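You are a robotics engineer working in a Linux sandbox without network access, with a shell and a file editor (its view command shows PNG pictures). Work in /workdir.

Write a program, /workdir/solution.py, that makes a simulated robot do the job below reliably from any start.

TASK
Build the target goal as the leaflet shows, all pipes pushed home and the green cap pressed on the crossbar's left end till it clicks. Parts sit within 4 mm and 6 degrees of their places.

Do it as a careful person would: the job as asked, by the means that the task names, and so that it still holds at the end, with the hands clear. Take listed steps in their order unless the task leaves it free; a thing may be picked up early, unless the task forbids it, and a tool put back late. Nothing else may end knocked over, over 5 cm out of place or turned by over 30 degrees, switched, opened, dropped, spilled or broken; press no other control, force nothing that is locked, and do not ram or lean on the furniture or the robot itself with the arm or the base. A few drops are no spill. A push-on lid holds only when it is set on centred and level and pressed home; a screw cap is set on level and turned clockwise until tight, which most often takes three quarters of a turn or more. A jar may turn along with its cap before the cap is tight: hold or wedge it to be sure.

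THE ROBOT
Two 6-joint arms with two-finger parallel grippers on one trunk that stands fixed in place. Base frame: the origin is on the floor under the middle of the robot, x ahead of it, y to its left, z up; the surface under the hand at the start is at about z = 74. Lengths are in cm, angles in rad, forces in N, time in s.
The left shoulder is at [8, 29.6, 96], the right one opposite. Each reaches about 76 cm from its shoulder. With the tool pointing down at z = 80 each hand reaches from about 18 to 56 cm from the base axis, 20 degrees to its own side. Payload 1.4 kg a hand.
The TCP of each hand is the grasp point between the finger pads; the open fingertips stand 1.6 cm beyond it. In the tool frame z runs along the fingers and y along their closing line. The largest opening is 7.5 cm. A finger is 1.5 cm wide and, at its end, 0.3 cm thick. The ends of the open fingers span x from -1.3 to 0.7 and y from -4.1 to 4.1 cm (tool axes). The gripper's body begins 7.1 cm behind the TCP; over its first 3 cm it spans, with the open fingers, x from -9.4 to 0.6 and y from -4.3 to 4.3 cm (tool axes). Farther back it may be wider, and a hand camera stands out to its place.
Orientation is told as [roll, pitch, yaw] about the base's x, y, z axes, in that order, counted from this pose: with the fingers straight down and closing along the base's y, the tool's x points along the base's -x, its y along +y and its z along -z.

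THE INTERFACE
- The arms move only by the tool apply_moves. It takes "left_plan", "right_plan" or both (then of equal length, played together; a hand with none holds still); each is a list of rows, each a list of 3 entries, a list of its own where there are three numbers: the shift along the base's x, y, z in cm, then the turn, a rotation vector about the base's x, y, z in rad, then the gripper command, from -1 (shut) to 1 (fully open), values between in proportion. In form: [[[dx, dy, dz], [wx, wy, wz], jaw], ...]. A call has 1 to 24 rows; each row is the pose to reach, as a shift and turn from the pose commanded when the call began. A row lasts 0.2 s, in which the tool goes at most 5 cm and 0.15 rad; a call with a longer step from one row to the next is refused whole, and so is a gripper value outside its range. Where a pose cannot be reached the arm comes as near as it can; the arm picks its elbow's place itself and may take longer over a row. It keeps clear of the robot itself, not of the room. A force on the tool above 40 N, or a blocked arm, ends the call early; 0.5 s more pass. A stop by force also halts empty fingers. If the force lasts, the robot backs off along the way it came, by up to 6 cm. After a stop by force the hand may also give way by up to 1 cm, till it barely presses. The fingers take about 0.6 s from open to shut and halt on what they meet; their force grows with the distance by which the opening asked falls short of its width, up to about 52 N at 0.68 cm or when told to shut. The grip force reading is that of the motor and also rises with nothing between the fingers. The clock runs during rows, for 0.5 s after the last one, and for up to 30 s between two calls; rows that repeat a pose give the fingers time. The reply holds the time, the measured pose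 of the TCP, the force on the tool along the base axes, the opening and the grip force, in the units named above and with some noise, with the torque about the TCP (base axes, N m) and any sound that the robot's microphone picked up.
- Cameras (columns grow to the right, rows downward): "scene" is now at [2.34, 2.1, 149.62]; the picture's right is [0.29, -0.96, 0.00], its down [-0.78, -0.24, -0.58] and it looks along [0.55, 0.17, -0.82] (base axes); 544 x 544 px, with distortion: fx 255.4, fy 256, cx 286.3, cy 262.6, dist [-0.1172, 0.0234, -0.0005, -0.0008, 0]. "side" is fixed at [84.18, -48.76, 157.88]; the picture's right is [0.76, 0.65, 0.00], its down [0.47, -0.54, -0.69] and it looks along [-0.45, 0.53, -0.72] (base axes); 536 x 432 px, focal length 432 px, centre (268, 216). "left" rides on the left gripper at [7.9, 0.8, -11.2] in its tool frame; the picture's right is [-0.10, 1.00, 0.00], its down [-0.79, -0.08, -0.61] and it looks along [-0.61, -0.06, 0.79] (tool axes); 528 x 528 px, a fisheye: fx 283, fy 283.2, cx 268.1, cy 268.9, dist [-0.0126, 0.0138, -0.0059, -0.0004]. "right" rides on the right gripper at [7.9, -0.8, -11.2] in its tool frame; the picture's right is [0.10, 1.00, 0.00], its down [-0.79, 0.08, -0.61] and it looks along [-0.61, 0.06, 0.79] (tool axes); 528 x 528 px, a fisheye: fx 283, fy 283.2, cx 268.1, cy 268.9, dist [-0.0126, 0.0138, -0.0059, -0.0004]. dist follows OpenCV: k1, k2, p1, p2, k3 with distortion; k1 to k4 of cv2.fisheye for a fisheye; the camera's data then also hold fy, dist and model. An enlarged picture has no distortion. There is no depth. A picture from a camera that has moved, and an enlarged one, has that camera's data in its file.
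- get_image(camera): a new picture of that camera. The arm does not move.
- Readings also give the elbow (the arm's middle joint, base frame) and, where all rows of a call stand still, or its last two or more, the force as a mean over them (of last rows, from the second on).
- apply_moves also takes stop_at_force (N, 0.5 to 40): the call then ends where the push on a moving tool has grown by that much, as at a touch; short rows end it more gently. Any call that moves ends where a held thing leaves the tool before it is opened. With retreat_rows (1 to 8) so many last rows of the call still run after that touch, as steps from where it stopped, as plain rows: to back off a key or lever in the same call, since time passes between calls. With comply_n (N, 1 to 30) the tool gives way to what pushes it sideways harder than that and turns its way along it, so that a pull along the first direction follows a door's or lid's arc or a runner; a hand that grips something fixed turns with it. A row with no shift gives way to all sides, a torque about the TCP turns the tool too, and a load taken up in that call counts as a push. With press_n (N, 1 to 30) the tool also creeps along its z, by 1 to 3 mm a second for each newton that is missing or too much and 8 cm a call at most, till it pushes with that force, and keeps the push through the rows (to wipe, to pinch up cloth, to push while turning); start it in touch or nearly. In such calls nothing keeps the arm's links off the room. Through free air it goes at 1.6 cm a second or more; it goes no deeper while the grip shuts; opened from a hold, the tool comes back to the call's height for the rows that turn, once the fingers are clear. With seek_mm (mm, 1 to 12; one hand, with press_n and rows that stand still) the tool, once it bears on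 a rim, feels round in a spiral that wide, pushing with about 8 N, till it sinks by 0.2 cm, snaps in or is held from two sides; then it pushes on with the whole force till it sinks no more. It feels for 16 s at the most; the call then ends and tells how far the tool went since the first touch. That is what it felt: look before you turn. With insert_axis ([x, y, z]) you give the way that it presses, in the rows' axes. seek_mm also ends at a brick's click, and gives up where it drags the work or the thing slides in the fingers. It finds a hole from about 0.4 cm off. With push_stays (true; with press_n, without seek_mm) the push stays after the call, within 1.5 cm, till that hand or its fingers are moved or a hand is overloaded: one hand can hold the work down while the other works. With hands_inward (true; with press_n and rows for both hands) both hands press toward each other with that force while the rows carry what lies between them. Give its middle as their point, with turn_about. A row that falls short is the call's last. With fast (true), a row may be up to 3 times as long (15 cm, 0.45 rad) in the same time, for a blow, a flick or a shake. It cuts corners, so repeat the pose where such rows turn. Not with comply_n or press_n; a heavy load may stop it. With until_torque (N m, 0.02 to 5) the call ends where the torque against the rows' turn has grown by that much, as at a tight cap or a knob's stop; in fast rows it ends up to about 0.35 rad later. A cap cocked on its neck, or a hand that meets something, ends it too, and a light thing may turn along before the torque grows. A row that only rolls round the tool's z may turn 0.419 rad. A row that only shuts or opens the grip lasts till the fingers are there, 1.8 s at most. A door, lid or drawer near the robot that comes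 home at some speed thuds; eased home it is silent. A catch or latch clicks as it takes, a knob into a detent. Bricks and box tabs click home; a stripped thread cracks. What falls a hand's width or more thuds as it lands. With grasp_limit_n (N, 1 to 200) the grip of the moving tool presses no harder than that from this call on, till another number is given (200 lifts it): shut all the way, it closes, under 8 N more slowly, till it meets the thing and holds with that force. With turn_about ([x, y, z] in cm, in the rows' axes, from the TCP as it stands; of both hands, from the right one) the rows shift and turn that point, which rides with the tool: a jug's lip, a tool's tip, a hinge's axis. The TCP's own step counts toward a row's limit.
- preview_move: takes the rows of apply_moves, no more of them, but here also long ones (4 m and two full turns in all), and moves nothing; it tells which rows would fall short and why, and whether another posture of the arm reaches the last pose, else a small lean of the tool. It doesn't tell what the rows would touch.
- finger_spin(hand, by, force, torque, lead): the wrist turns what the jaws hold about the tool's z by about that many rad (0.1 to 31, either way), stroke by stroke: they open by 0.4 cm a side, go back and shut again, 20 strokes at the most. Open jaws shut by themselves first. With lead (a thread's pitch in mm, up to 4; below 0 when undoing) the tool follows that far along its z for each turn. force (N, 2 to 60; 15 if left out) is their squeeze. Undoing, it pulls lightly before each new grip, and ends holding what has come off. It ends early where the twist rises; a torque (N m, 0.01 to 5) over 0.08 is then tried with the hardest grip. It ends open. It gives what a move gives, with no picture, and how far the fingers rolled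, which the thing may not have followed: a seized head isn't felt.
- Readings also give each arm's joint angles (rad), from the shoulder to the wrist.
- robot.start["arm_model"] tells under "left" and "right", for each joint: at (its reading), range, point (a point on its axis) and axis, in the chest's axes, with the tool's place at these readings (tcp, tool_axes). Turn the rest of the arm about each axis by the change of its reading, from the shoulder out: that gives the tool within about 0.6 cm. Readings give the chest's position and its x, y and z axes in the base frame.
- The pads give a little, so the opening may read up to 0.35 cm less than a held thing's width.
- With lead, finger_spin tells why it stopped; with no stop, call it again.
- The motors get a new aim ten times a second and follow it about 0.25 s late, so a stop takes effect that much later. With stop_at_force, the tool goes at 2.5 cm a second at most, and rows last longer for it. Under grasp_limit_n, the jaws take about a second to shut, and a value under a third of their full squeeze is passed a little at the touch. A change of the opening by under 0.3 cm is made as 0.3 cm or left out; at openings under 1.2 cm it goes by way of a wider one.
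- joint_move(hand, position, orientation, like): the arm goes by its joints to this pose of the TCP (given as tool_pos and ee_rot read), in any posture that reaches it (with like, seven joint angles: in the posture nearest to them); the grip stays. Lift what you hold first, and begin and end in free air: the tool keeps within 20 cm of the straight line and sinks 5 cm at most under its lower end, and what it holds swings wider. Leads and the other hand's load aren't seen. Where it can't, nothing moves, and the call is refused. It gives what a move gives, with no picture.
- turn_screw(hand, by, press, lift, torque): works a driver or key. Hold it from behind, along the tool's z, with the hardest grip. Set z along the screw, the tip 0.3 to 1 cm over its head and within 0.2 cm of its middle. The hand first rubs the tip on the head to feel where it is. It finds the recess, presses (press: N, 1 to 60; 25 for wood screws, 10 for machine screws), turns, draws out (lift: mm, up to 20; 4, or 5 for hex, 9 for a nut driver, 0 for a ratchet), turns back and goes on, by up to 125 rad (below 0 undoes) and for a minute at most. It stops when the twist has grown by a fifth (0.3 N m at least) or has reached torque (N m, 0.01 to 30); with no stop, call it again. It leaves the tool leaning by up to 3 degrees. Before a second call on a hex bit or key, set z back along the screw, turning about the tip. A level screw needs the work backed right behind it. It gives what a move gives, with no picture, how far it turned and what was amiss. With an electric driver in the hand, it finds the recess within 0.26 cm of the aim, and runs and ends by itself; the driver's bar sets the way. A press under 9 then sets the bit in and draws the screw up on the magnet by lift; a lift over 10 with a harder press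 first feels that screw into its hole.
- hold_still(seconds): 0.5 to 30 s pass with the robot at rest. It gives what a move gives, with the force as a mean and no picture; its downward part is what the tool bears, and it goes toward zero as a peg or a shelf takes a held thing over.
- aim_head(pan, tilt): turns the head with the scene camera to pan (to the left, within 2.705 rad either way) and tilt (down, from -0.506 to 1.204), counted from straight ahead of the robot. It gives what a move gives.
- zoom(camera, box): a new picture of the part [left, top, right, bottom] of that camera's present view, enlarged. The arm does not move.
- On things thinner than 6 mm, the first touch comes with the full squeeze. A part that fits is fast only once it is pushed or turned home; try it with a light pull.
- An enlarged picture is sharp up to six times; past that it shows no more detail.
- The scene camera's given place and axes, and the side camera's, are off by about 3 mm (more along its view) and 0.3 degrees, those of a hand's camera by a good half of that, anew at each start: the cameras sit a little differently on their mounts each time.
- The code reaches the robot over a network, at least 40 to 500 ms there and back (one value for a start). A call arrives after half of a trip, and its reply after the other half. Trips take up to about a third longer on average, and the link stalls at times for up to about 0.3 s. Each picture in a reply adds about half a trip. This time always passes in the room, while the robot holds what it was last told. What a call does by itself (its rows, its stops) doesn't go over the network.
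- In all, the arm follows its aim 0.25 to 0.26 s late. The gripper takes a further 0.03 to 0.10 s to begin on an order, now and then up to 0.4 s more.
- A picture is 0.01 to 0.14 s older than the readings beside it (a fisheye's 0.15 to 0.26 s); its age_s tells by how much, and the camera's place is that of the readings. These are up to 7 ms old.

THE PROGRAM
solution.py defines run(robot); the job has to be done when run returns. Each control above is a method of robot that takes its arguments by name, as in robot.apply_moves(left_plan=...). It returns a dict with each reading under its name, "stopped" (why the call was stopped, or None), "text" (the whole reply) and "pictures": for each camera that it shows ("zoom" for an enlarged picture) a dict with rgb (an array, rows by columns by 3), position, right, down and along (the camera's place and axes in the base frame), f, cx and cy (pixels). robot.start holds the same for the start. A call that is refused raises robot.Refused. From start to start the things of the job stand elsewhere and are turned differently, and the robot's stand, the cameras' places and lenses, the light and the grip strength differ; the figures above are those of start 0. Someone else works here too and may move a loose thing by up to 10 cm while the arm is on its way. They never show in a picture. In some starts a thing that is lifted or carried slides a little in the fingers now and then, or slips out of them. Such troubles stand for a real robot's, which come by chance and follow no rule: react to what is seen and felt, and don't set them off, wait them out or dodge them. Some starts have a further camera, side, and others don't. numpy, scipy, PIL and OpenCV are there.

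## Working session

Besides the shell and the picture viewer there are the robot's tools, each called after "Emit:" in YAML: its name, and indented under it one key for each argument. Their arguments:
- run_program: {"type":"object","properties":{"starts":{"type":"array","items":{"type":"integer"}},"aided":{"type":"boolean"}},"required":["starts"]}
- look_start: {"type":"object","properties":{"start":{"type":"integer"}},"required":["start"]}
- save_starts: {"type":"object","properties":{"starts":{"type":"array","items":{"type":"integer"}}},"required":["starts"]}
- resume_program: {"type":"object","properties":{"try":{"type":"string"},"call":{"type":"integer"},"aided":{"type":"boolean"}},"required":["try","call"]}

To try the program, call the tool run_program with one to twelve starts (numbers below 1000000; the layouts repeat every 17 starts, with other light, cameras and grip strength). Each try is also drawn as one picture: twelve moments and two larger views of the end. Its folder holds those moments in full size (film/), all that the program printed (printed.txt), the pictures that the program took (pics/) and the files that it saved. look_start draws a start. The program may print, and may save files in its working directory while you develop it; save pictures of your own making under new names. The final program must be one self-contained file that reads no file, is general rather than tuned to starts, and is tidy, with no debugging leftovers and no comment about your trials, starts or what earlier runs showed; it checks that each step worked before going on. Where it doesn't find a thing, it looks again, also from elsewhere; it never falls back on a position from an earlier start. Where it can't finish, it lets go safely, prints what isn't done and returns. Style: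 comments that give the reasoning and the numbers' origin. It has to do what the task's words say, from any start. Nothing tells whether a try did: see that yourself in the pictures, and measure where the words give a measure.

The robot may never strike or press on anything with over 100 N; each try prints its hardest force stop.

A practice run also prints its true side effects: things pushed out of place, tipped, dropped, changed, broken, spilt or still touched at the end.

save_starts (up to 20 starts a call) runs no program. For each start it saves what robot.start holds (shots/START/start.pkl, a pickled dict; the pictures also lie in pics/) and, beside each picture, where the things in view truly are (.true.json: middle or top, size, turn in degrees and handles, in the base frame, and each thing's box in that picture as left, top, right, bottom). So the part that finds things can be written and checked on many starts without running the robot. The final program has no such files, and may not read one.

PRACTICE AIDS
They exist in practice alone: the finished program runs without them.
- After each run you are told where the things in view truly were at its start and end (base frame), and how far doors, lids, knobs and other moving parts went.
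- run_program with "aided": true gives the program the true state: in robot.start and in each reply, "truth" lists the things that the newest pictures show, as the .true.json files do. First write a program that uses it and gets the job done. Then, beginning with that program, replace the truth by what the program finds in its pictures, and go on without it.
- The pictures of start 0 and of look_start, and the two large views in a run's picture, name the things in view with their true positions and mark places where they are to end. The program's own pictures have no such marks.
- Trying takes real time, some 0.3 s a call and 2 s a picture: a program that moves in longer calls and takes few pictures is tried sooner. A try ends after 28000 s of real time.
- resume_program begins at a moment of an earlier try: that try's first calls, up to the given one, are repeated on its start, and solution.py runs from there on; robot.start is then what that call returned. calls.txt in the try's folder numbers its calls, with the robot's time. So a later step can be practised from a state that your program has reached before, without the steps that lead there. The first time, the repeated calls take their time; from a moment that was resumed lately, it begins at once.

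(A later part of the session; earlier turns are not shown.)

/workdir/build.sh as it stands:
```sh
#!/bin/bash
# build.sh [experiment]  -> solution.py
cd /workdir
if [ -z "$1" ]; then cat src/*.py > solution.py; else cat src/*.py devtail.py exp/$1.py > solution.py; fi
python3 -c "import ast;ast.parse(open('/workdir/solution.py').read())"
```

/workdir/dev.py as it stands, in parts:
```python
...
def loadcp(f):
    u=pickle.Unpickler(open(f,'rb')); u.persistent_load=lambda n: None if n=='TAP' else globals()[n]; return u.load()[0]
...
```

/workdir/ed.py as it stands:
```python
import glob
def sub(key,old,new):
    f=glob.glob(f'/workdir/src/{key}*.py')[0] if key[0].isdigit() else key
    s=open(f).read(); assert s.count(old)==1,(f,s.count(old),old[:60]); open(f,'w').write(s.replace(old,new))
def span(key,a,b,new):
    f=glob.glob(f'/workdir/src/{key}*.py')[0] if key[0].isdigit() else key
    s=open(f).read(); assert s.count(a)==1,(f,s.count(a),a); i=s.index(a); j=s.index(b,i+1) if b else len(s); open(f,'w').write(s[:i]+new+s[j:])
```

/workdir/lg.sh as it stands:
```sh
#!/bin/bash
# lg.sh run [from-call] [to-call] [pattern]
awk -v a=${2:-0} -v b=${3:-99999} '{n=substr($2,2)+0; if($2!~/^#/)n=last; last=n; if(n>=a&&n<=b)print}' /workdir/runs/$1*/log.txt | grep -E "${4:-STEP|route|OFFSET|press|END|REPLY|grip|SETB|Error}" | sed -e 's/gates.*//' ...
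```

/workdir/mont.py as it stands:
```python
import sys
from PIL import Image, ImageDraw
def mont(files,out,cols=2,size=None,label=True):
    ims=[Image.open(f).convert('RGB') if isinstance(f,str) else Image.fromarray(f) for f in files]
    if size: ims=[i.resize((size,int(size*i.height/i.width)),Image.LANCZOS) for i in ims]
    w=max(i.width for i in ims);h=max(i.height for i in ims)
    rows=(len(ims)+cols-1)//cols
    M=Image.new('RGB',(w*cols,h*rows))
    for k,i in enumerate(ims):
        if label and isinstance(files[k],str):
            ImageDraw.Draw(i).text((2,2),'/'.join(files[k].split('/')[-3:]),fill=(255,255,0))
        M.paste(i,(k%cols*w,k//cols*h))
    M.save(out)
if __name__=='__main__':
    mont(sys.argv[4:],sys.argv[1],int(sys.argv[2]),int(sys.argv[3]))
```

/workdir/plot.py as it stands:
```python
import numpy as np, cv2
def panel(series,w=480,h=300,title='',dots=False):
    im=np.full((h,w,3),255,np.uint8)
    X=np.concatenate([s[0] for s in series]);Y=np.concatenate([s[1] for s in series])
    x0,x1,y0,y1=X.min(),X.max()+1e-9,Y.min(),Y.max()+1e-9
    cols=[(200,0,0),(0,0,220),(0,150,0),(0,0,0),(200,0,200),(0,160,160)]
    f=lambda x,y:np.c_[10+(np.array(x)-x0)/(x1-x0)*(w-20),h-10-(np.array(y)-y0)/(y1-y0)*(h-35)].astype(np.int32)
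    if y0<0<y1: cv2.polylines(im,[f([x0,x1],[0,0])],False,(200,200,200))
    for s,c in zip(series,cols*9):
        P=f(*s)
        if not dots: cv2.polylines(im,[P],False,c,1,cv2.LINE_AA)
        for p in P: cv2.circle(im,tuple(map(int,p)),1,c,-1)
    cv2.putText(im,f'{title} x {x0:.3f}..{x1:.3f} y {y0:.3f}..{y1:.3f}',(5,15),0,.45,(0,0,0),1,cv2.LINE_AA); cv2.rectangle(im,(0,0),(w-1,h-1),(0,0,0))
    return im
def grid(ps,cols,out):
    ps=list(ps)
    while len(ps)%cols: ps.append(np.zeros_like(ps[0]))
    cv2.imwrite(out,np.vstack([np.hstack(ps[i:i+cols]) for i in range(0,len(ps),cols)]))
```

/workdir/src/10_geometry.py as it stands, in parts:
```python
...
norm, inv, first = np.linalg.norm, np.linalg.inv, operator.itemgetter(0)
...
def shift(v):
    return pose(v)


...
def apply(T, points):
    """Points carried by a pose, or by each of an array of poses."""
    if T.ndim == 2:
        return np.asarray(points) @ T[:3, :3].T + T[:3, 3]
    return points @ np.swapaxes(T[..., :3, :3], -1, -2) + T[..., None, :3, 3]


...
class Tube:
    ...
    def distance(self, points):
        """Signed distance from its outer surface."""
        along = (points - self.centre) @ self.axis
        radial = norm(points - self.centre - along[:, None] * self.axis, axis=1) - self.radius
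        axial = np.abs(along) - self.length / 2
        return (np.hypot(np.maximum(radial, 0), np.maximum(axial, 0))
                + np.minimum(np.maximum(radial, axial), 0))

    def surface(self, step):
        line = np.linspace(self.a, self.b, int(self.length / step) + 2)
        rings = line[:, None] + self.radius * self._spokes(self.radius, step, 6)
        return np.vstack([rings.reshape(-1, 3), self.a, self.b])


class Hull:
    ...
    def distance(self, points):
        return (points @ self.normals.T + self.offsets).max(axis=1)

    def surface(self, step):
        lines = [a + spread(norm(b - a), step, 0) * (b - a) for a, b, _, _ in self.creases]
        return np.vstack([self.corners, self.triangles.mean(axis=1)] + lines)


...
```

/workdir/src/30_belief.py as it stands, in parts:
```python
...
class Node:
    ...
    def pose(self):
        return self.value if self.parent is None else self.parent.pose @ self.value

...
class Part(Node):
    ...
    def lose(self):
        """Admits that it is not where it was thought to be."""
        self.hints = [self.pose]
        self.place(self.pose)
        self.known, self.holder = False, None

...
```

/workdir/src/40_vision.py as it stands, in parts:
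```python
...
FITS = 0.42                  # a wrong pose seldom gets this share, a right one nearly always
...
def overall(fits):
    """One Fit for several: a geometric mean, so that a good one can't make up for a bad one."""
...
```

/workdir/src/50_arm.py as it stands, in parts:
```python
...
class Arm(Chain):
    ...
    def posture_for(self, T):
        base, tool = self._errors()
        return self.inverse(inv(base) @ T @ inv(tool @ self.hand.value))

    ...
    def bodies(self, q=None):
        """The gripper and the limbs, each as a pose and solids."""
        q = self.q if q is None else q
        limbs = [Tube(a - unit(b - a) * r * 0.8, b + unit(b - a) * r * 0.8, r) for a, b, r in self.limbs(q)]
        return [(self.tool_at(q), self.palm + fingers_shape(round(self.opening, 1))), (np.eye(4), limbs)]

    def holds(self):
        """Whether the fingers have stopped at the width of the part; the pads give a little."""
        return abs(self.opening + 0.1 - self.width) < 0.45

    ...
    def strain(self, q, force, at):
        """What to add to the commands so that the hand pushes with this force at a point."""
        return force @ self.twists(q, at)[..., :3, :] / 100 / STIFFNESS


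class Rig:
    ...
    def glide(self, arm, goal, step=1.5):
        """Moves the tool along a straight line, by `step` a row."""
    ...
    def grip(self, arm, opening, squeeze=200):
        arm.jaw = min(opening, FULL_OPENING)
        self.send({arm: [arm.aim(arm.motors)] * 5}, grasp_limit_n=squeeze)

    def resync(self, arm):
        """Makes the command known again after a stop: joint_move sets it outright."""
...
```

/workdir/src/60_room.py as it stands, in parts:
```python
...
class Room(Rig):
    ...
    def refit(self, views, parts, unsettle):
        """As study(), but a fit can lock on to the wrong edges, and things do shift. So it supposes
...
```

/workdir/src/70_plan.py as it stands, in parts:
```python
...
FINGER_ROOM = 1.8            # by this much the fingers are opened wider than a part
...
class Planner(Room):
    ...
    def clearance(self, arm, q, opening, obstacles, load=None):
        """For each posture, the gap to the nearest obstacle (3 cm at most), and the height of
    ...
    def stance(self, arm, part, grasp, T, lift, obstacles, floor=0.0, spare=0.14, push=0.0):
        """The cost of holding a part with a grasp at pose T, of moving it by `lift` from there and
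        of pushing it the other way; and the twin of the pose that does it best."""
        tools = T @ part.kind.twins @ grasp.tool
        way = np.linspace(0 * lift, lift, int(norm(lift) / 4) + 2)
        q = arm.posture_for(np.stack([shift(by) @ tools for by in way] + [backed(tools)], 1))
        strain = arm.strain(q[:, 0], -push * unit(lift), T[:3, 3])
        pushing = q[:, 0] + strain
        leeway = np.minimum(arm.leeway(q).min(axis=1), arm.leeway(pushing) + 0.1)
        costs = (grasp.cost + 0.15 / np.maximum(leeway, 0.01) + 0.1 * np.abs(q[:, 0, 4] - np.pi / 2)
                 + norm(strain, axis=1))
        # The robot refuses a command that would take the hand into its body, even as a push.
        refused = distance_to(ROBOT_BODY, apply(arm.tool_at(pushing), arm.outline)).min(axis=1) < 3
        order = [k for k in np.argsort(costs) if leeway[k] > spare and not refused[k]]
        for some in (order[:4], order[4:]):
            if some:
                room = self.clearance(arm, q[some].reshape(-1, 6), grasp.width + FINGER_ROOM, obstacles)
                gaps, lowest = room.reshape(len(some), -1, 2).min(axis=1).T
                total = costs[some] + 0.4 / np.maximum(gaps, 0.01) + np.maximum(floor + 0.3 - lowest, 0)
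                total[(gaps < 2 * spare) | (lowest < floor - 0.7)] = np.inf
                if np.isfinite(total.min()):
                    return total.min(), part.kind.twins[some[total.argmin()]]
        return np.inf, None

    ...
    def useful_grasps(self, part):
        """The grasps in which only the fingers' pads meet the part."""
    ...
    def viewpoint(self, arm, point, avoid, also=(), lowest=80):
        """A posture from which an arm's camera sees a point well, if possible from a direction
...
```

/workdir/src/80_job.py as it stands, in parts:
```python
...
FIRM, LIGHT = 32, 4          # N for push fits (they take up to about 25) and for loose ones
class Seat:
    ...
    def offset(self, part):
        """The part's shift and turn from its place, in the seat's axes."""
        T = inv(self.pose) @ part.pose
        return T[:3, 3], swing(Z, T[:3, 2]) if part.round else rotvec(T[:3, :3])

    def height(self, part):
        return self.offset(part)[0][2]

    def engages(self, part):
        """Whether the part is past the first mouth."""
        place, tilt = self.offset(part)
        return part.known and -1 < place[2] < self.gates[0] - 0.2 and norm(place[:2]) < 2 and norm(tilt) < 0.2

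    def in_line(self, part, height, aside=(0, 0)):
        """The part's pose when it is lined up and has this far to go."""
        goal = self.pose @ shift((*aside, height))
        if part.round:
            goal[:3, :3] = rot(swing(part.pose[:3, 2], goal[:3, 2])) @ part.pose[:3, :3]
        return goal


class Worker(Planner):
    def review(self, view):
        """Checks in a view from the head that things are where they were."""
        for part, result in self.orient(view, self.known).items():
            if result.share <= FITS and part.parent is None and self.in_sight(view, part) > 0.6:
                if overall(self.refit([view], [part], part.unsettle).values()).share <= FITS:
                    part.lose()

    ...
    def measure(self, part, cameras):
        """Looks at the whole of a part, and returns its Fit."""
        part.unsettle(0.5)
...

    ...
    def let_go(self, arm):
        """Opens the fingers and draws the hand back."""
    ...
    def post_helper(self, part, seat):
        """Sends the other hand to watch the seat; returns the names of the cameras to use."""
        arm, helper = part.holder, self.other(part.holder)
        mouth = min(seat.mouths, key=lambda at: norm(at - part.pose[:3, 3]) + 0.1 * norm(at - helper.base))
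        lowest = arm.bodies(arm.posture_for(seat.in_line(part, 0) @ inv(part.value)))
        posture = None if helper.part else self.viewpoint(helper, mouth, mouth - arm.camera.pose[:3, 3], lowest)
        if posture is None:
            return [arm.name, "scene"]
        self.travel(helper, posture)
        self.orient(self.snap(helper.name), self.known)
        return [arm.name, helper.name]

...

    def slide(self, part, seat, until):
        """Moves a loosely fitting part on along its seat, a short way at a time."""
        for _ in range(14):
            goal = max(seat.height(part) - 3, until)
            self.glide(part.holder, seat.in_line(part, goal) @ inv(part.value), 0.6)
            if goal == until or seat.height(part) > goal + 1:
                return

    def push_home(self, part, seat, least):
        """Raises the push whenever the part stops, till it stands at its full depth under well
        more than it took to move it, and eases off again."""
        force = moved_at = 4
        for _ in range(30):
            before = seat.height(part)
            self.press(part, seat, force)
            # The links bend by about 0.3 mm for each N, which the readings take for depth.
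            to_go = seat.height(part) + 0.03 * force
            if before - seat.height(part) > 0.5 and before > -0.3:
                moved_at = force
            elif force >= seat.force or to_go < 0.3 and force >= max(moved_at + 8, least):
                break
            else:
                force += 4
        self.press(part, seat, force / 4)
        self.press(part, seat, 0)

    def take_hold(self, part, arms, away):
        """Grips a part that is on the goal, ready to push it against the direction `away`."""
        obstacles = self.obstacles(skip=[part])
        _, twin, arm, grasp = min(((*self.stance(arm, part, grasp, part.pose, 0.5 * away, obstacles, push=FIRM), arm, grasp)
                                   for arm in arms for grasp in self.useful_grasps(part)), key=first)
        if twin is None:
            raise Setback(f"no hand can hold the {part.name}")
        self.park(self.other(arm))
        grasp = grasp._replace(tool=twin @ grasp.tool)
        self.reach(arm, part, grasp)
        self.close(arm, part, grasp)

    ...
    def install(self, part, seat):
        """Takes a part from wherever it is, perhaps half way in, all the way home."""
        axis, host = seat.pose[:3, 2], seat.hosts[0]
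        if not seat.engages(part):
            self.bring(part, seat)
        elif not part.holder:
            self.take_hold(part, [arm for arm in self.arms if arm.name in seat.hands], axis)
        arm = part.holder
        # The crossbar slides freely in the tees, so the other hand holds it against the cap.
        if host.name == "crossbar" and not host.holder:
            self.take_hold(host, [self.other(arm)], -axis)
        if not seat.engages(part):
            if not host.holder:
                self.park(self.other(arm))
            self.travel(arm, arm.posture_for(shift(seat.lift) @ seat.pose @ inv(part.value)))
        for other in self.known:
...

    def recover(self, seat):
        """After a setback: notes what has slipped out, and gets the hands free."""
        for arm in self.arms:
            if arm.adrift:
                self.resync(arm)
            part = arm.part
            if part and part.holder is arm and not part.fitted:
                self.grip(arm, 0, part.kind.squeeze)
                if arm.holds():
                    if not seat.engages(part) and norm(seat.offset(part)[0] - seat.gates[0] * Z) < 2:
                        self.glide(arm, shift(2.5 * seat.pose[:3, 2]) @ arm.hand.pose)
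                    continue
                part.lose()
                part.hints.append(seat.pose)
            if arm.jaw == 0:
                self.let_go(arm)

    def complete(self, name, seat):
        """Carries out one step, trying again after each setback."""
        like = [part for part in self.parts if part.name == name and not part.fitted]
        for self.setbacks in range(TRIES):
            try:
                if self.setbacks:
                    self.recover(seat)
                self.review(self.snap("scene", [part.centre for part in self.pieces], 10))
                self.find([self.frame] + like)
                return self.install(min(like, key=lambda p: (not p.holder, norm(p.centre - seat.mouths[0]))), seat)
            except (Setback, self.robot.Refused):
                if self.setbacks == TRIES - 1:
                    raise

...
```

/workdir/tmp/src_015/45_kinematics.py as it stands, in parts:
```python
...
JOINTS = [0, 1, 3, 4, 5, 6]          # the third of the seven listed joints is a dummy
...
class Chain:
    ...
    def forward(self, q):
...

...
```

```bash
cd /workdir && W=190 ./lg.sh 016_start15 231 385 'STEP|route|OFFSET|press|END|REPLY|grip|SETB|LOST|view|move' | head -150
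```

```text
#231 STEP 12 crossbar
#232 view s343 n2 leafle:93/50 frame:66/53 net:87/40 yellow:36/11 blueta:56/27 orange:44/19 pad:97/86 pad:81/45 shortp:66/10 shortp:82/43 crossb:97/50 longpi:75/50 tee:54/30 blackc:84/49
#232 view s343 n3 yellow:36/11
#232 LOST yellow target [ 34.13 -36.44 78.08]
#234 move left 37 [ 23.52 32.5 131.26] err [-0.09 -0.28 -0.12] dq [-1456 -674 -1067 1998 -325 16] e [18 -9 11 -4 3 0] F [ 0. -0. -1.]
#236 move right 17 [ 23.55 -32.7 132.1 ] err [-0.06 0.07 0.54] dq [-587 -733 -417 -34 215 896] e [ 29 -3 -6 -13 29 1] F [0. 0. 0.]
#239 view s665 n1 leafle:92/50 frame:79/37 pad:94/90 pad:94/89 shortp:94/68 shortp:94/65 crossb:92/50 longpi:82/50 tee:69/31
#239 view s643 n2 leafle:98/50 frame:81/71 pad:92/30 shortp:93/68 shortp:95/86 crossb:93/50 longpi:74/50 longpi:86/50 tee:69/51 tee:70/37 greenc:92/64 blackc:97/86 blackc:98/86
#239 view s670 n2 leafle:100/50 frame:85/68 net:93/75 blueta:81/53 orange:71/42 longpi:73/50 tee:61/38 greenc:97/85 blackc:96/86 blackc:98/86
#239 route crossbar [34.14 27.99 76.62] pick left at[-0.1 0. 17.2] z[-0.9 0. -0.5] x[-0.5 0. 0.9] w2.1 0.4s
#240 move right 11 [ 25.47 -33.07 108.12] err [-0.15 -0.06 -0.05] dq [-29 3 706 13 -29 -1] e [-8 3 -4 10 -5 -2] F [-0. -1. 1.]
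#242 move left 24 [31.37 26.96 80.3 ] err [-0.04 -0.05 0.01] dq [ 460 636 1448 -1167 378 169] e [ 1 -3 3 -2 -2 2] F [ 0. -1. -0.]
#243 view l283 n2 leafle:90/50 frame:71/55 pad:84/57 pad:91/50 shortp:85/50 longpi:77/50 tee:73/47
#243 view l283 n1 crossb:100/50
#244 move left 1 [31.29 26.99 80.67] err [-0.11 -0.03 -0.08] dq [ -2 -16 -15 31 -1 -5] e [ 2 -2 8 -7 1 5] F [-0. 0. -1.]
#245 move left 5 [33.61 28.01 76.99] err [-0.06 0. -0.01] dq [ -72 233 -23 -233 -31 -73] e [-3 -1 -1 5 -5 3] F [ 0. 0. -1.]
#246 view l283 n2 leafle:100/50 frame:67/58 pad:88/45 pad:100/50 shortp:88/50 longpi:67/50
#246 view l283 n1 crossb:90/50
#247 grip left (0, 200) 2.05 52.0
#248 move left 6 [33.33 28.02 81.28] err [-0.25 0.05 -0.21] dq [ 1 -192 -60 253 0 0] e [-1 3 5 0 -2 0] F [ 0. -1. -1.]
#249 view l283 n2 leafle:94/50 frame:63/49 pad:86/69 pad:85/50 shortp:90/50 shortp:90/50 longpi:71/50 tee:50/29
#249 view l283 n1 crossb:96/50
#249 route crossbar [33.88 28.05 80.92] pass at[-0. 0. 23.2] z[-1. 0. -0.] x[-0. 0. 1.] w2.1 0.1s
#251 move left 27 [ 31.37 -6.22 107.84] err [ 0.12 0.08 -0.66] dq [ 407 -43 -267 -802 -992 1101] e [ -1 3 6 14 6 -11] F [-0. 0. -2.]
#252 move right 16 [ 24.31 -9.04 107.56] err [ 0.05 -0.05 0.3 ] dq [ 454 -74 579 -978 -841 903] e [-2 -4 -8 4 2 -3] F [ 0. -0. -1.]
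#253 view r283 n2 leafle:100/58 frame:67/50 pad:78/18 pad:87/49 shortp:68/15 shortp:75/31 longpi:56/50 longpi:67/50 tee:69/39 tee:67/40
#253 view r283 n2 crossb:86/50
#254 move right 1 [ 24.12 -8.8 107.05] err [-0.05 -0.01 -0.01] dq [ 23 -23 40 -48 36 40] e [ 0 -3 2 -1 1 0] F [ 1. -0. -0.]
#255 move right 5 [ 25.86 -4.81 105.69] err [ 0.01 -0.01 -0.12] dq [ 162 155 5 -215 149 85] e [ 0 1 2 -1 1 0] F [-1. -1. 0.]
#256 view r283 n2 leafle:98/56 frame:61/44 pad:79/19 pad:83/50 shortp:72/15 shortp:81/39 longpi:80/50 tee:68/45 tee:72/49
#256 view r283 n3 crossb:76/5
#257 grip right (0, 200) 2.02 51.8
#258 grip left (3.8499999999999996,) 3.84 0.0
#259 move left 4 [ 30.26 -1.88 107.82] err [ 0.08 -0.04 0.02] dq [ -97 -140 121 22 -96 -5] e [ 0 2 -2 0 3 3] F [ 0. -1. 0.]
#260 view r283 n2 leafle:99/57 frame:62/44 pad:80/19 pad:81/50 shortp:72/15 shortp:80/39 longpi:75/50 tee:68/45 tee:75/52
#260 view r283 n2 crossb:85/50
#262 move left 23 [ 25.41 32.89 108.13] err [-0.24 0.06 -0.05] dq [ -711 -469 -538 1890 739 -1182] e [-7 -4 1 8 -2 0] F [-1. 1. -1.]
#262 route crossbar [ 31.74 -6.69 107.65] fit 0.1s
#264 move right 26 [ 28.69 -42.59 94.59] err [-0.31 0.23 -0.4 ] dq [ -844 254 -298 1001 623 -2748] e [ 2 5 7 8 -4 2] F [1. 0. 0.]
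#265 view r283 n2 leafle:96/69 net:63/45 blueta:76/47 orange:48/35 greenc:90/77
#265 view r283 n2 crossb:81/46
#267 move left 29 [ 24.32 -12.77 103.91] err [ 0.01 -0.17 0.21] dq [ 1550 723 -29 -1076 792 412] e [ 0 1 -6 -2 -3 2] F [-1. 1. -0.]
#268 view l283 n2 leafle:100/50 frame:69/49 net:88/73 yellow:63/24 blueta:85/66 orange:81/50 crossb:80/36 longpi:88/50 tee:76/60 greenc:91/86 blackc:95/86 blackc:91/50
#272 view l309 n1 frame:94/80 tee:88/50
#272 view l881 n1 longpi:93/50 tee:91/82
#272 view r884 r1109 l309 l881 n1 crossb:90/50
#272 OFFSET [-0.25 -0.23 33.76] [ 0.07 0.1 -0. ] 
#273 move right 10 [ 29.1 -41.12 94.79] err [-0.03 -0.05 -0.05] dq [ 77 -12 0 0 17 77] e [2 3 0 0 7 3] F [ 0. -0. -0.]
#277 view l310 n1 frame:92/78 tee:91/50
#277 view l881 n1 longpi:93/50 tee:91/84
#277 view r892 r1139 l310 l881 n2 crossb:86/22
#277 OFFSET [ 0.04 -0.12 32.13] [-0.24 -0.12 0. ] 
#278 move right 3 [ 29.26 -40.69 94.78] err [-0.01 -0.09 0.01] dq [21 0 0 0 0 19] e [-3 0 0 0 0 -5] F [-1. 0. -0.]
#282 view l310 n1 frame:96/80 tee:92/50
#282 view l881 n1 longpi:93/50 tee:91/82
#282 view r898 r1150 l310 l881 n2 crossb:93/36
#282 OFFSET [-0.01 -0.06 31.7 ] [-0.02 0.2 0. ] 
#283 move right 6 [ 29.09 -39.97 94.94] err [-0.29 -0.25 0.1 ] dq [47 -3 0 4 11 49] e [-2 -4 0 9 16 0] F [ 0. -1. -1.]
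#284 press 4 F [-0.7 -1.6 0.1] [-0.22 0.07 30.7 ] [ 0.18 -0.01 0. ] 2.02
#288 view l310 n1 frame:97/80 tee:90/50
#288 view l881 n2 longpi:100/50 tee:80/64
#288 view r914 r1170 l310 l881 n1 crossb:100/50
#288 OFFSET [-0.17 -0.11 31.04] [ 0.08 -0.68 0. ] 
#289 move right 6 [ 30.25 -36.84 94.76] err [-0.01 -0.02 -0.18] dq [139 23 -21 -1 29 124] e [ -1 -3 10 -12 0 4] F [0. 0. 0.]
#290 move right 6 [ 30.88 -34.04 94.95] err [ 0. -0.14 0.02] dq [136 24 -23 4 30 128] e [-3 3 -3 2 5 3] F [ 1. 1. -0.]
#291 move right 6 [ 31.6 -31.16 94.87] err [ 0.14 -0.06 -0.05] dq [123 36 -27 -3 21 115] e [-1 5 -1 -5 3 0] F [-0. -1. 0.]
#292 move right 6 [ 32.15 -28.3 94.96] err [ 0.07 -0.11 0.04] dq [116 47 -40 2 21 113] e [-3 2 -2 0 4 1] F [-0. -1. 1.]
#293 move right 6 [ 32.69 -25.45 94.9 ] err [ 0.02 -0.1 -0.02] dq [103 59 -50 0 17 98] e [ 0 0 2 -2 7 1] F [-1. 0. -0.]
#294 move right 6 [ 33.31 -22.61 94.88] err [ 0.04 -0.11 -0.03] dq [ 89 68 -64 5 12 86] e [-2 1 1 -1 4 0] F [ 1. -0. 1.]
#295 move right 6 [ 33.81 -20.13 94.92] err [-0.07 -0.46 0.01] dq [ 79 74 -76 11 11 77] e [-5 -1 3 8 13 -2] F [1. 0. 1.]
#296 move right 5 [ 33.63 -19.52 95.23] err [-0.7 -2.02 0.32] dq [ 57 61 -68 4 -3 54] e [-17 -5 4 62 49 3] F [ 0. -4. 1.]
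#298 move left 26 [ 31.35 5.34 109.24] err [-0.06 -0.11 0.14] dq [ -803 -670 522 -201 -1171 -391] e [ 2 1 -4 0 -1 3] F [-0. -0. 0.]
#299 view l283 n3 leafle:100/50 net:80/51 yellow:23/5 blueta:48/31 crossb:79/19 longpi:81/50 tee:43/13 tee:53/27
#303 view r729 n2 frame:88/73 longpi:93/50 tee:21/15
#303 view l643 n2 tee:87/49
#303 view l734 n3 longpi:100/50 tee:72/37
#303 view r1030 r729 l643 l734 n2 crossb:86/50
#303 OFFSET [ 0.12 -0.96 10.59] [-3.47 -1.29 0. ] 
#304 move right 9 [ 33.45 -18.93 95.43] err [-1.04 -2.14 0.61] dq [ 56 14 0 -87 0 34] e [-9 -7 -2 88 57 13] F [-1. -5. 3.]
#308 view r716 n2 frame:86/69 longpi:88/25 tee:34/20
#308 view l636 n2 tee:78/49
#308 view l730 n3 longpi:87/50 tee:55/37
#308 view r1010 r716 l636 l730 n2 crossb:88/50
#308 OFFSET [-0.22 -1.74 10.44] [-6.1 -0.33 0. ] 
#309 move right 7 [ 33.41 -18.89 95.42] err [-0.99 -2.37 0.58] dq [ 15 6 0 -90 -59 16] e [-11 -6 0 91 61 -7] F [-1. -5. 2.]
#313 view r730 n2 frame:88/79 longpi:97/25 tee:26/14
#313 view l625 n2 tee:76/49
#313 view l714 n3 longpi:100/50 tee:70/39
#313 view r998 r730 l625 l714 n2 crossb:88/50
#313 OFFSET [-0.08 -1.38 10.54] [-4.88 -0.73 0. ] 
#314 move right 7 [ 33.23 -18.7 95.38] err [-1.04 -2.39 0.47] dq [ 35 10 0 -90 -26 26] e [-18 -5 0 92 47 4] F [-1. -7. 3.]
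#318 view r710 n2 frame:87/78 longpi:91/25 tee:15/8
#318 view l623 n2 tee:80/50
#318 view l719 n3 longpi:93/50 tee:74/48
#318 view r984 r710 l623 l719 n2 crossb:86/46
#318 OFFSET [-0.01 -1.67 10.56] [-5.62 -0.85 0. ] 
#319 move right 6 [ 33.02 -18.41 95.39] err [-1.08 -2.07 0.33] dq [ 20 0 0 -85 -45 10] e [-10 0 0 87 45 9] F [-2. -6. 2.]
#323 view r700 n3 frame:85/63 longpi:92/25 tee:9/12
#323 view l616 n2 tee:82/49
#323 view l719 n2 longpi:81/50 tee:72/57
#323 view r996 r700 l616 l719 n2 crossb:89/50
#323 OFFSET [-0.1 -1.8 10.49] [-6. -0.67 0. ] 
#324 move right 7 [ 32.94 -18.35 95.37] err [-1.04 -2.25 0.38] dq [ 15 0 0 -89 -51 8] e [-11 0 0 91 51 -1] F [-2. -6. 1.]
#328 view r710 n2 frame:87/78 longpi:91/25 tee:20/17
#328 view l611 n2 tee:79/50
#328 view l709 n2 longpi:88/50 tee:74/61
#328 view r994 r710 l611 l709 n2 crossb:87/50
#328 OFFSET [-0.04 -1.89 10.52] [-6.17 -0.75 0. ] 
#329 move right 7 [ 32.81 -18.23 95.34] err [-1.04 -2.32 0.39] dq [ 16 0 0 -92 -53 8] e [-11 0 0 93 53 -1] F [-1. -6. 2.]
#333 view r711 n2 frame:85/65 longpi:97/50 tee:5/9
#333 view l611 n1 tee:91/50
#333 view l709 n2 longpi:94/50 tee:74/62
#333 view r994 r711 l611 l709 n2 crossb:89/50
#333 OFFSET [ 0.01 -1.92 10.49] [-6.28 -0.94 0. ] 
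#334 move right 7 [ 32.78 -18.21 95.35] err [-1.02 -2.36 0.43] dq [ 11 0 0 -93 -59 0] e [-9 0 0 93 59 2] F [-1. -4. 3.]
#338 view r712 n2 frame:87/79 longpi:92/50 tee:10/12
#338 view l614 n1 tee:90/49
#338 view l706 n2 longpi:94/50 tee:71/52
#338 view r994 r712 l614 l706 n2 crossb:86/50
#338 OFFSET [-0.02 -1.93 10.45] [-6.33 -0.89 0. ] 
#339 move right 7 [ 32.74 -18.18 95.36] err [-1.04 -2.34 0.44] dq [ 10 0 0 -94 -60 0] e [-8 0 0 94 60 2] F [-1. -5. 2.]
#343 view r711 n3 frame:86/74 longpi:94/25 tee:5/5
#343 view l614 n1 tee:90/49
#343 view l700 n2 longpi:88/50 tee:74/58
#343 view r994 r711 l614 l700 n2 crossb:86/50
#343 OFFSET [ 0.01 -1.96 10.45] [-6.4 -0.96 0. ] 
#344 move right 7 [ 32.7 -18.21 95.37] err [-1.06 -2.45 0.45] dq [ 11 0 0 -95 -60 0] e [-10 0 0 97 60 1] F [-1. -4. 3.]
#348 view r720 n2 frame:85/73 longpi:94/50 tee:10/6
#348 view l614 n1 tee:90/49
#348 view l700 n2 longpi:94/50 tee:67/54
#348 view r994 r720 l614 l700 n2 crossb:83/50
#348 OFFSET [-0.03 -1.92 10.47] [-6.34 -0.86 0. ] 
#349 move right 7 [ 32.64 -18.2 95.36] err [-1.04 -2.35 0.45] dq [ 10 0 0 -94 -60 0] e [-8 0 0 94 60 2] F [-1. -6. 2.]
#353 view r712 n2 frame:87/75 longpi:91/25 tee:26/17
#353 view l618 n1 tee:95/50
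#353 view l698 n2 longpi:94/50 tee:71/54
#353 view r1001 r712 l618 l698 n2 crossb:84/50
#353 OFFSET [ 0. -1.96 10.41] [-6.4 -0.94 0. ] 
#354 move right 7 [ 32.59 -18.12 95.35] err [-1.04 -2.4 0.45] dq [ 11 0 0 -95 -60 0] e [-9 0 0 95 60 2] F [-1. -6. 2.]
#358 view r712 n3 frame:86/70 longpi:92/25 tee:5/8
#358 view l618 n1 tee:95/50
#358 view l698 n2 longpi:100/50 tee:70/47
#358 view r1001 r712 l618 l698 n2 crossb:88/50
#358 OFFSET [-0. -1.96 10.41] [-6.4 -0.9 0. ] 
#359 move right 7 [ 32.55 -18.05 95.35] err [-1.04 -2.38 0.45] dq [ 11 0 0 -95 -60 0] e [-9 0 0 95 60 2] F [-1. -4. 3.]
#363 view r712 n2 frame:86/72 longpi:92/25 tee:14/12
#363 view l618 n1 tee:95/50
#363 view l698 n2 longpi:94/50 tee:73/50
#363 view r1001 r712 l618 l698 n2 crossb:86/50
#363 OFFSET [-0.03 -1.94 10.43] [-6.35 -0.82 0. ] 
```

```bash
cd /workdir && W=250 ./lg.sh 016_start7 105 140 'STEP|route|press|END|REPLY|grip|SETB|LOST|move' | head -40; sed -n 1,227p src/10_geometry.py | grep -n "def \|^class " | head -60; grep -n "def distance" -A8 src/10_geometry.py | head -40
```

```text
#105 move left 37 [33.06 -8.72 94.89] err [ 0.02 -0.04 0.12] dq [ 1313 1026 533 -2545 645 -7] e [ 0 -2 -2 2 -3 -6] F [-1. 0. 1.]
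#109 move right 6 [ 51.7 -18.3 89.36] err [-0.1 0.03 0.03] dq [ 19 43 0 -27 0 10] e [ 2 1 -2 9 0 5] F [ 0. 0. -0.]
#112 move right 3 [ 52.05 -18.81 88.4 ] err [ 0.1 -0.21 -0.3 ] dq [-10 16 0 -20 0 -4] e [ -5 7 0 -4 0 -11] F [-0. 1. 0.]
#115 move right 1 [ 51.99 -18.74 88.44] err [ 0. -0.14 -0.23] dq [ 5 -6 0 0 0 6] e [-3 6 0 0 0 -1] F [-1. -0. 0.]
#118 move right 1 [ 51.92 -18.46 88.65] err [-0.03 0.04 0.04] dq [ 7 0 0 0 10 4] e [1 0 0 1 2 4] F [-2. -1. -0.]
#121 move right 3 [ 51.68 -18.53 88.17] err [0.08 0.13 0.45] dq [ 0 23 0 6 3 33] e [ 2 -8 0 -1 6 -1] F [-2. -1. -0.]
#122 press 4 F [-1. -2.5 1.7] [-0.09 0.06 2.55] [ 0.12 -0.39 0. ] 2.0
#125 press 4 F [-0.5 -1.6 3.2] [-0. -0.02 2.57] [-0. -0.56 0. ] 2.0
#126 press 8 F [ 0.8 -1.3 5.4] [0. 0.04 2.4 ] [ 0.52 -0.41 0. ] 2.0
#127 press 12 F [ 1.3 -1.6 7.9] [-0.02 0.26 2.06] [ 1.38 -0.27 0. ] 2.0
#128 press 16 F [ 1.1 -1.3 11.3] [-0.11 0.22 1.4 ] [ 1.46 0.09 -0. ] 2.0
#129 press 16 F [ 1.5 -1.9 11.2] [-0.08 0.28 0.57] [ 1.52 0.19 -0. ] 2.0
#130 press 16 F [ 0.7 -1.5 11.6] [-0.09 0.26 -0.37] [ 1.41 0.32 -0. ] 2.0
#131 press 16 F [ 0.8 -1.5 14.4] [-0.07 0.28 -0.55] [ 1.44 0.27 -0. ] 2.0
#132 REPLY ['right hand out of reach, approached as far as the arm can: row 1 (row 1: the arm would meet the other arm; short by 0.6 cm and 0.017 rad)'] None
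#132 SETBACK the arm fell short
#134 grip right (0, 200) 2.0 54.2
#137 move left 3 [33. -8.71 94.98] err [ 0.01 -0.1 0.2 ] dq [ 2 -11 20 -4 -5 12] e [ 0 -1 -3 -3 -1 2] F [ 0. 0. -0.]
#139 press 4 F [ 0.4 -0.6 1.7] [-0.02 0.11 -0.08] [ 1.04 0.11 -0. ] 2.0
#140 press 8 F [-0.6 -2.5 5.3] [-0.15 0.16 -0.33] [ 1.35 0.51 -0. ] 2.0
21:def unit(v):
25:def skew(v):
29:def rot(v):
33:def rotvec(R):
41:def spin(axis, angle):
47:def pose(p=(0, 0, 0), R=np.eye(3)):
53:def shift(v):
57:def turn(v, about=(0, 0, 0)):
62:def apply(T, points):
69:def adjoint(T):
77:def swing(a, b):
83:def between(A, B, share):
89:def gap(A, B):
94:def heading(v):
98:def spread(length, step, least=2):
104:class Tube:
107:    def __init__(self, a, b, radius, colour=None, bore=0.0, ends=(True, True), chamfer=0.0):
115:    def _spokes(self, radius, step, least):
120:    def edges(self, eye, step):
143:    def hides(self, points, eye, grow):
161:    def distance(self, points):
169:    def surface(self, step):
175:class Hull:
178:    def __init__(self, corners, colour=None):
194:    def edges(self, eye, step):
200:    def hides(self, points, eye, grow):
207:    def distance(self, points):
210:    def surface(self, step):
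215:def box(xs, ys, zs, colour=None):
219:def skin_of(solids, step):
223:def distance_to(solids, points):
161:    def distance(self, points):
162-        """Signed distance from its outer surface."""
163-        along = (points - self.centre) @ self.axis
164-        radial = norm(points - self.centre - along[:, None] * self.axis, axis=1) - self.radius
165-        axial = np.abs(along) - self.length / 2
166-        return (np.hypot(np.maximum(radial, 0), np.maximum(axial, 0))
167-                + np.minimum(np.maximum(radial, axial), 0))
168-
169-    def surface(self, step):
--
207:    def distance(self, points):
208-        return (points @ self.normals.T + self.offsets).max(axis=1)
209-
210-    def surface(self, step):
211-        lines = [a + spread(norm(b - a), step, 0) * (b - a) for a, b, _, _ in self.creases]
212-        return np.vstack([self.corners, self.triangles.mean(axis=1)] + lines)
213-
214-
215-def box(xs, ys, zs, colour=None):
--
223:def distance_to(solids, points):
224-    flat = points.reshape(-1, 3)
225-    return np.min([solid.distance(flat) for solid in solids], axis=0).reshape(points.shape[:-1])
226-
227-
```

```bash
cd /workdir && cat dev.py; cat > tmp/a1.py <<'EOF'
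import pickle,glob,numpy as np
from dev import *
import dev
d=glob.glob('runs/016_start7*')[0]
calls,_=pickle.load(open(d+'/calls.pkl','rb'))
job=loadcp(sorted(glob.glob(d+'/cp_*.pkl'))[0])
if isinstance(job,tuple): job=job[0]
for c in calls:
    if c[0] in (130,131,132) or 'reach' in c[3]['text']:
        print(c[0],c[1],[l for l in c[3]['text'].split('\n') if 'reach' in l])
        ql=np.array(c[3]['left_joint angles'])[JOINTS]; qr=np.array(c[3]['right_joint angles'])[JOINTS]
        print(ql,qr)
        for F in (0,16,20,32):
            q=qr+job.right.strain(qr,-F*Z,job.right.forward(qr)[:3,3]-10*Z)
            a=job.left.bodies(ql); b=job.right.bodies(q)
            res=[]
            for i,(T,ss) in enumerate(a):
              for ii,s in enumerate(ss):
                for j,(U,tt) in enumerate(b):
                  for jj,t in enumerate(tt):
                    res.append((round(float(s.distance(apply(inv(T)@U,t.surface(1.0))).min()),1),i,ii,j,jj))
            print(F,job.right.forward(q)[:3,3],sorted(res)[:3])
EOF
python3 - < tmp/a1.py
```

```text
import os
os.environ.setdefault('OPENBLAS_NUM_THREADS','1')
import glob,json,pickle,sys,time
from PIL import Image
for _f in sorted(glob.glob('/workdir/src/*.py')): exec(compile(open(_f).read(),_f,'exec'))
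from mont import mont
from plot import panel,grid
np.set_printoptions(precision=3,suppress=True,linewidth=200)
def loadpic(f):
    f=f.replace('.png','').replace('.json','')
    d=json.load(open(f+'.json')); d['rgb']=np.array(Image.open(f+'.png').convert('RGB')); return d
def overlay(view,sets,k=2,extra=()):
    im=cv2.resize(np.clip(view.rgb,0,255).astype(np.uint8),None,fx=k,fy=k,interpolation=cv2.INTER_CUBIC)
    for e in sets:
        if not len(e): continue
        off,w=e.match(2.5)
        for p,o,ww in zip(e.uv,off,w):
            cv2.circle(im,tuple(np.round(((p+.5)*k-.5)*8).astype(int).tolist()),8,(0,255,0) if ww>0 and abs(o)<1.2 else (255,0,255),-1,cv2.LINE_AA,3)
    for T,solids in extra:
        eye=apply(inv(T),view.camera.pose[:3,3])
        for s in solids:
            for pts,*_ in s.edges(eye,.15):
                for p in view.pixels(apply(T,pts)):
                    if np.abs(p).max()<2000: cv2.circle(im,tuple(np.round((p+.5)*k-.5).astype(int).tolist()),0,(0,255,255),-1)
    return im

def loadcp(f):
    u=pickle.Unpickler(open(f,'rb')); u.persistent_load=lambda n: None if n=='TAP' else globals()[n]; return u.load()[0]
def gname(g):
    R=g.tool[:3,:3]; return 'at%s z%s x%s w%.1f'%(g.tool[:3,3].round(1),R[:,2].round(1),R[:,0].round(1),g.width)
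from replay import picmap
def rundir(r): return glob.glob('runs/'+r+'*')[0]
130 apply_moves []
[ 1.143  0.435  2.405 -1.29   2.211 -0.009] [ 0.599  1.04   1.253  0.991  2.546 -1.346]
0 [ 51.696 -18.374  84.765] [(2.3, 0, 6, 1, 0), (2.6, 0, 6, 1, 1), (2.8, 0, 0, 1, 1)]
16 [ 48.564 -18.098  76.576] [(0.9, 0, 5, 1, 2), (1.7, 0, 6, 1, 0), (1.7, 0, 6, 1, 1)]
20 [ 47.576 -17.985  74.67 ] [(0.5, 0, 5, 1, 2), (1.3, 0, 6, 1, 0), (1.3, 0, 6, 1, 1)]
32 [ 44.194 -17.545  69.367] [(-0.1, 0, 5, 1, 2), (0.5, 0, 6, 1, 0), (0.6, 0, 6, 1, 1)]
131 apply_moves []
[ 1.143  0.435  2.405 -1.29   2.211 -0.009] [ 0.599  1.044  1.253  0.986  2.546 -1.346]
0 [ 51.712 -18.363  84.581] [(2.3, 0, 6, 1, 0), (2.6, 0, 6, 1, 1), (2.7, 0, 0, 1, 1)]
16 [ 48.565 -18.096  76.394] [(0.8, 0, 5, 1, 2), (1.6, 0, 6, 1, 0), (1.6, 0, 6, 1, 1)]
20 [ 47.573 -17.986  74.488] [(0.4, 0, 5, 1, 2), (1.3, 0, 6, 1, 0), (1.3, 0, 6, 1, 1)]
32 [ 44.179 -17.554  69.187] [(-0.1, 0, 5, 1, 2), (0.5, 0, 6, 1, 0), (0.5, 0, 6, 1, 1)]
132 apply_moves ['right hand out of reach, approached as far as the arm can: row 1 (row 1: the arm would meet the other arm; short by 0.6 cm and 0.017 rad)']
[ 1.143  0.435  2.405 -1.29   2.211 -0.009] [ 0.6    1.044  1.253  0.986  2.546 -1.344]
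0 [ 51.693 -18.321  84.581] [(2.3, 0, 6, 1, 0), (2.6, 0, 6, 1, 1), (2.7, 0, 0, 1, 1)]
16 [ 48.547 -18.056  76.395] [(0.8, 0, 5, 1, 2), (1.6, 0, 6, 1, 0), (1.6, 0, 6, 1, 1)]
20 [ 47.556 -17.946  74.489] [(0.4, 0, 5, 1, 2), (1.3, 0, 6, 1, 0), (1.3, 0, 6, 1, 1)]
32 [ 44.164 -17.515  69.189] [(-0.1, 0, 5, 1, 2), (0.4, 0, 6, 1, 0), (0.5, 0, 6, 1, 1)]
142 apply_moves ['right hand out of reach, approached as far as the arm can: row 3 (row 3: the arm would meet the other arm; short by 0.4 cm and 0.017 rad)']
[ 1.145  0.422  2.423 -1.297  2.204  0.005] [ 0.599  1.052  1.237  1.004  2.548 -1.34 ]
0 [ 51.757 -18.342  84.637] [(2.5, 0, 6, 1, 0), (2.7, 0, 6, 1, 1), (3.0, 0, 0, 1, 0)]
16 [ 48.628 -18.075  76.435] [(1.1, 0, 5, 1, 2), (1.6, 0, 6, 1, 0), (1.6, 0, 6, 1, 1)]
20 [ 47.643 -17.963  74.524] [(0.6, 0, 5, 1, 2), (1.3, 0, 6, 1, 0), (1.4, 0, 6, 1, 1)]
32 [ 44.275 -17.522  69.203] [(-0.0, 0, 5, 1, 2), (0.6, 0, 6, 1, 0), (0.6, 0, 6, 1, 1)]
153 apply_moves ['right hand out of reach, approached as far as the arm can: row 2 (row 2: the arm would meet the other arm; short by 1.0 cm and 0.035 rad)']
[ 1.145  0.428  2.421 -1.281  2.204  0.   ] [ 0.599  1.056  1.23   1.009  2.548 -1.339]
0 [ 51.804 -18.31   84.618] [(2.5, 0, 6, 1, 0), (2.8, 0, 0, 1, 1), (2.8, 0, 6, 1, 1)]
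16 [ 48.674 -18.043  76.406] [(1.3, 0, 5, 1, 2), (1.7, 0, 6, 1, 0), (1.7, 0, 6, 1, 1)]
20 [ 47.689 -17.932  74.492] [(0.9, 0, 5, 1, 2), (1.5, 0, 6, 1, 0), (1.5, 0, 6, 1, 1)]
32 [ 44.322 -17.491  69.161] [(-0.0, 0, 5, 1, 2), (0.6, 0, 6, 1, 0), (0.8, 0, 6, 1, 1)]
```

```bash
cd /workdir && cat runs/*/log.txt | grep REPLY | sed -e 's/.*REPLY//' -e 's/[0-9.]\+/N/g' | cut -c1-200 | sort | uniq -c | sort -rn | head -20; python3 mont.py tmp/m.jpg 2 640 runs/016_start15*/ov_0232.jpg runs/016_start15*/ov_0239.jpg
```

```text
      3  ['right hand out of reach, approached as far as the arm can: row N (row N: the arm would meet the other arm; short by N cm and N rad)'] None
      2  ['the left forearm leant on something, up to N N'] None
      1  ['heard: thud'] None
```

View /workdir/tmp/m.jpg

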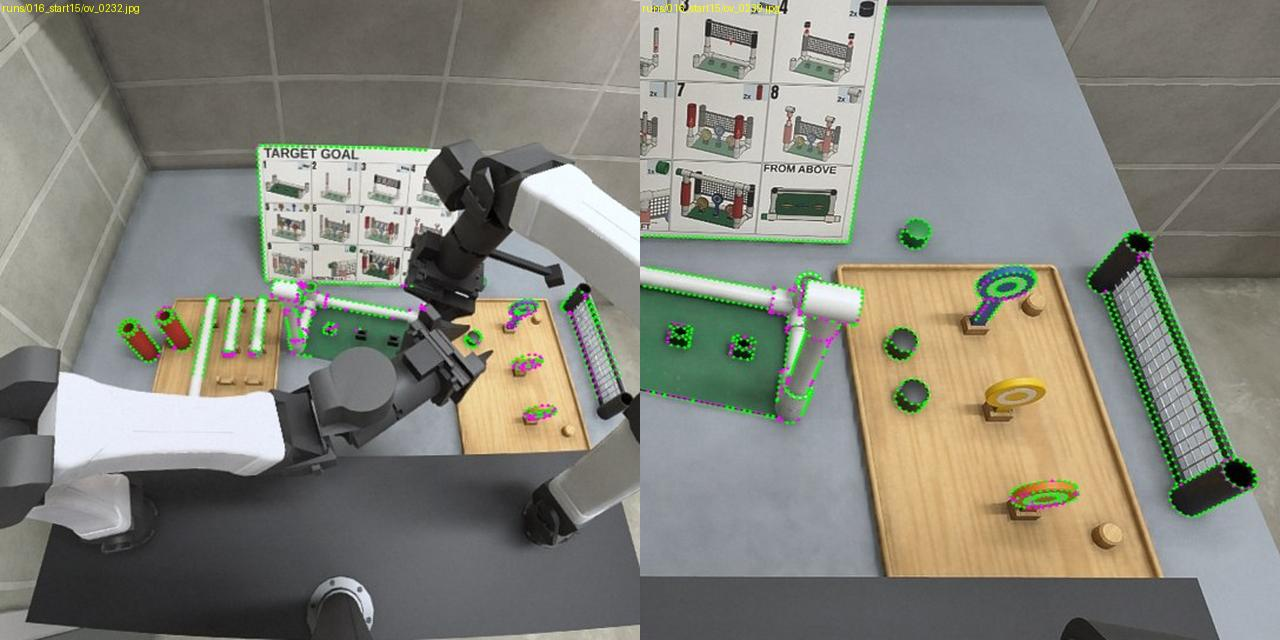

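```bash
cd /workdir && cat > tmp/e1.py <<'EOF'
from ed import *
sub('80','''                if overall(self.refit([view], [part], part.unsettle).values()).share <= FITS:
''','''                if self.measure(part, ["scene"]).share <= FITS:
''')
sub('70','''                room = self.clearance(arm, q[some].reshape(-1, 6), grasp.width + FINGER_ROOM, obstacles)
                gaps, lowest = room.reshape(len(some), -1, 2).min(axis=1).T
                total = costs[some] + 0.4 / np.maximum(gaps, 0.01) + np.maximum(floor + 0.3 - lowest, 0)
                total[(gaps < 2 * spare) | (lowest < floor - 0.7)] = np.inf
''','''                (gaps, lowest), (shut_gaps, _) = (
                    self.clearance(arm, q[some].reshape(-1, 6), opening, obstacles).reshape(len(some), -1, 2).min(axis=1).T
                    for opening in (grasp.width + FINGER_ROOM, grasp.width))
                total = costs[some] + 0.4 / np.maximum(gaps, 0.01) + np.maximum(floor + 0.3 - lowest, 0)
                total[(gaps < 2 * spare) | (shut_gaps < 0) | (lowest < floor - 0.7)] = np.inf
''')
sub('80','''        lowest = arm.bodies(arm.posture_for(seat.in_line(part, 0) @ inv(part.value)))
        posture = None if helper.part else self.viewpoint(helper, mouth, mouth - arm.camera.pose[:3, 3], lowest)
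''','''        # The robot refuses a command that would bring the arms together, even if it is only a push.
        home = arm.posture_for(seat.in_line(part, 0) @ inv(part.value))
        strain = arm.strain(home, -seat.force * seat.pose[:3, 2], seat.pose[:3, 3])
        swept = [body for share in (0, 0.5, 1) for body in arm.bodies(home + share * strain)]
        posture = None if helper.part else self.viewpoint(helper, mouth, mouth - arm.camera.pose[:3, 3], swept)
''')
span('80','    def slide(self, part, seat, until):','    def push_home','''    def slide(self, part, seat, until):
        """Moves a loosely fitting part along its seat, a short way at a time, unless it is stopped."""
        for _ in range(14):
            goal = np.clip(until, seat.height(part) - 3, seat.height(part) + 3)
            self.glide(part.holder, seat.in_line(part, goal) @ inv(part.value), 0.6)
            if goal == until or abs(seat.height(part) - goal) > 1:
                return

''')
span('80','    def take_hold(self, part, arms, away):','        if twin is None:','''    def take_hold(self, part, arms, away, to_go=0.0):
        """Grips a part that is on the goal, ready to push it so far against the direction `away`."""
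        obstacles, home = self.obstacles(skip=[part]), shift(-to_go * away) @ part.pose
        options = [(*self.stance(arm, part, grasp, home, (to_go + 0.5) * away, obstacles, push=FIRM), arm, grasp)
                   for arm in arms for grasp in self.useful_grasps(part)]
        _, twin, arm, grasp = min(options, key=first)
''')
sub('80','''if arm.name in seat.hands], axis)
''','''if arm.name in seat.hands], axis, max(seat.height(part), 0))
''')
span('80','    def recover(self, seat):','    def complete','''    def recover(self, seat):
        """After a setback: notes what has slipped out, and gets both arms free to move."""
        for arm in self.arms:
            if arm.adrift:
                self.resync(arm)
            if arm.part:
                self.grip(arm, 0, arm.part.kind.squeeze)      # this also ends any push
        for arm in self.arms:
            part = arm.part
            if part and part.holder is arm and not part.fitted:
                if not arm.holds():
                    part.lose()
                    part.hints.append(seat.pose)
                elif not seat.bears(part):
                    if seat.engages(part, 2):
                        self.slide(part, seat, seat.gates[0] + 2.5)
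                    continue
            if arm.jaw == 0:
                self.let_go(arm)

''')
span('80','    def engages(self, part):','    def in_line','''    def engages(self, part, lead=-0.2):
        """Whether the part is past the first mouth, or less than `lead` short of it."""
        place, tilt = self.offset(part)
        return part.known and -2 < place[2] < self.gates[0] + lead and norm(place[:2]) < 3 and norm(tilt) < 0.2

    def bears(self, part):
        """Whether the part is in far enough to be let go; a push fit grips after about 0.5 cm."""
        return self.engages(part) and self.height(part) < (self.depth - 0.7 if self.force == FIRM else 1)

''')
EOF
python3 - < tmp/e1.py && ./build.sh f2 && ls runs/016_start15*/cp_* && ls -d $PWD/runs/016_start15*/cp_0231.pkl > resume.txt; cat resume.txt; sed -n 229,234p runs/016_start15*/calls.txt | cut -c1-150; ls -d runs/016*
```

```text
runs/016_start15/cp_0024.pkl
runs/016_start15/cp_0078.pkl
runs/016_start15/cp_0129.pkl
runs/016_start15/cp_0175.pkl
runs/016_start15/cp_0231.pkl
/workdir/runs/016_start15/cp_0231.pkl
229 416.8 s zoom
230 416.9 s zoom
231 417.6 s zoom
232 417.7 s get_image
233 424.4 s apply_moves
234 428.1 s apply_moves
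runs/016_start15
runs/016_start7
```

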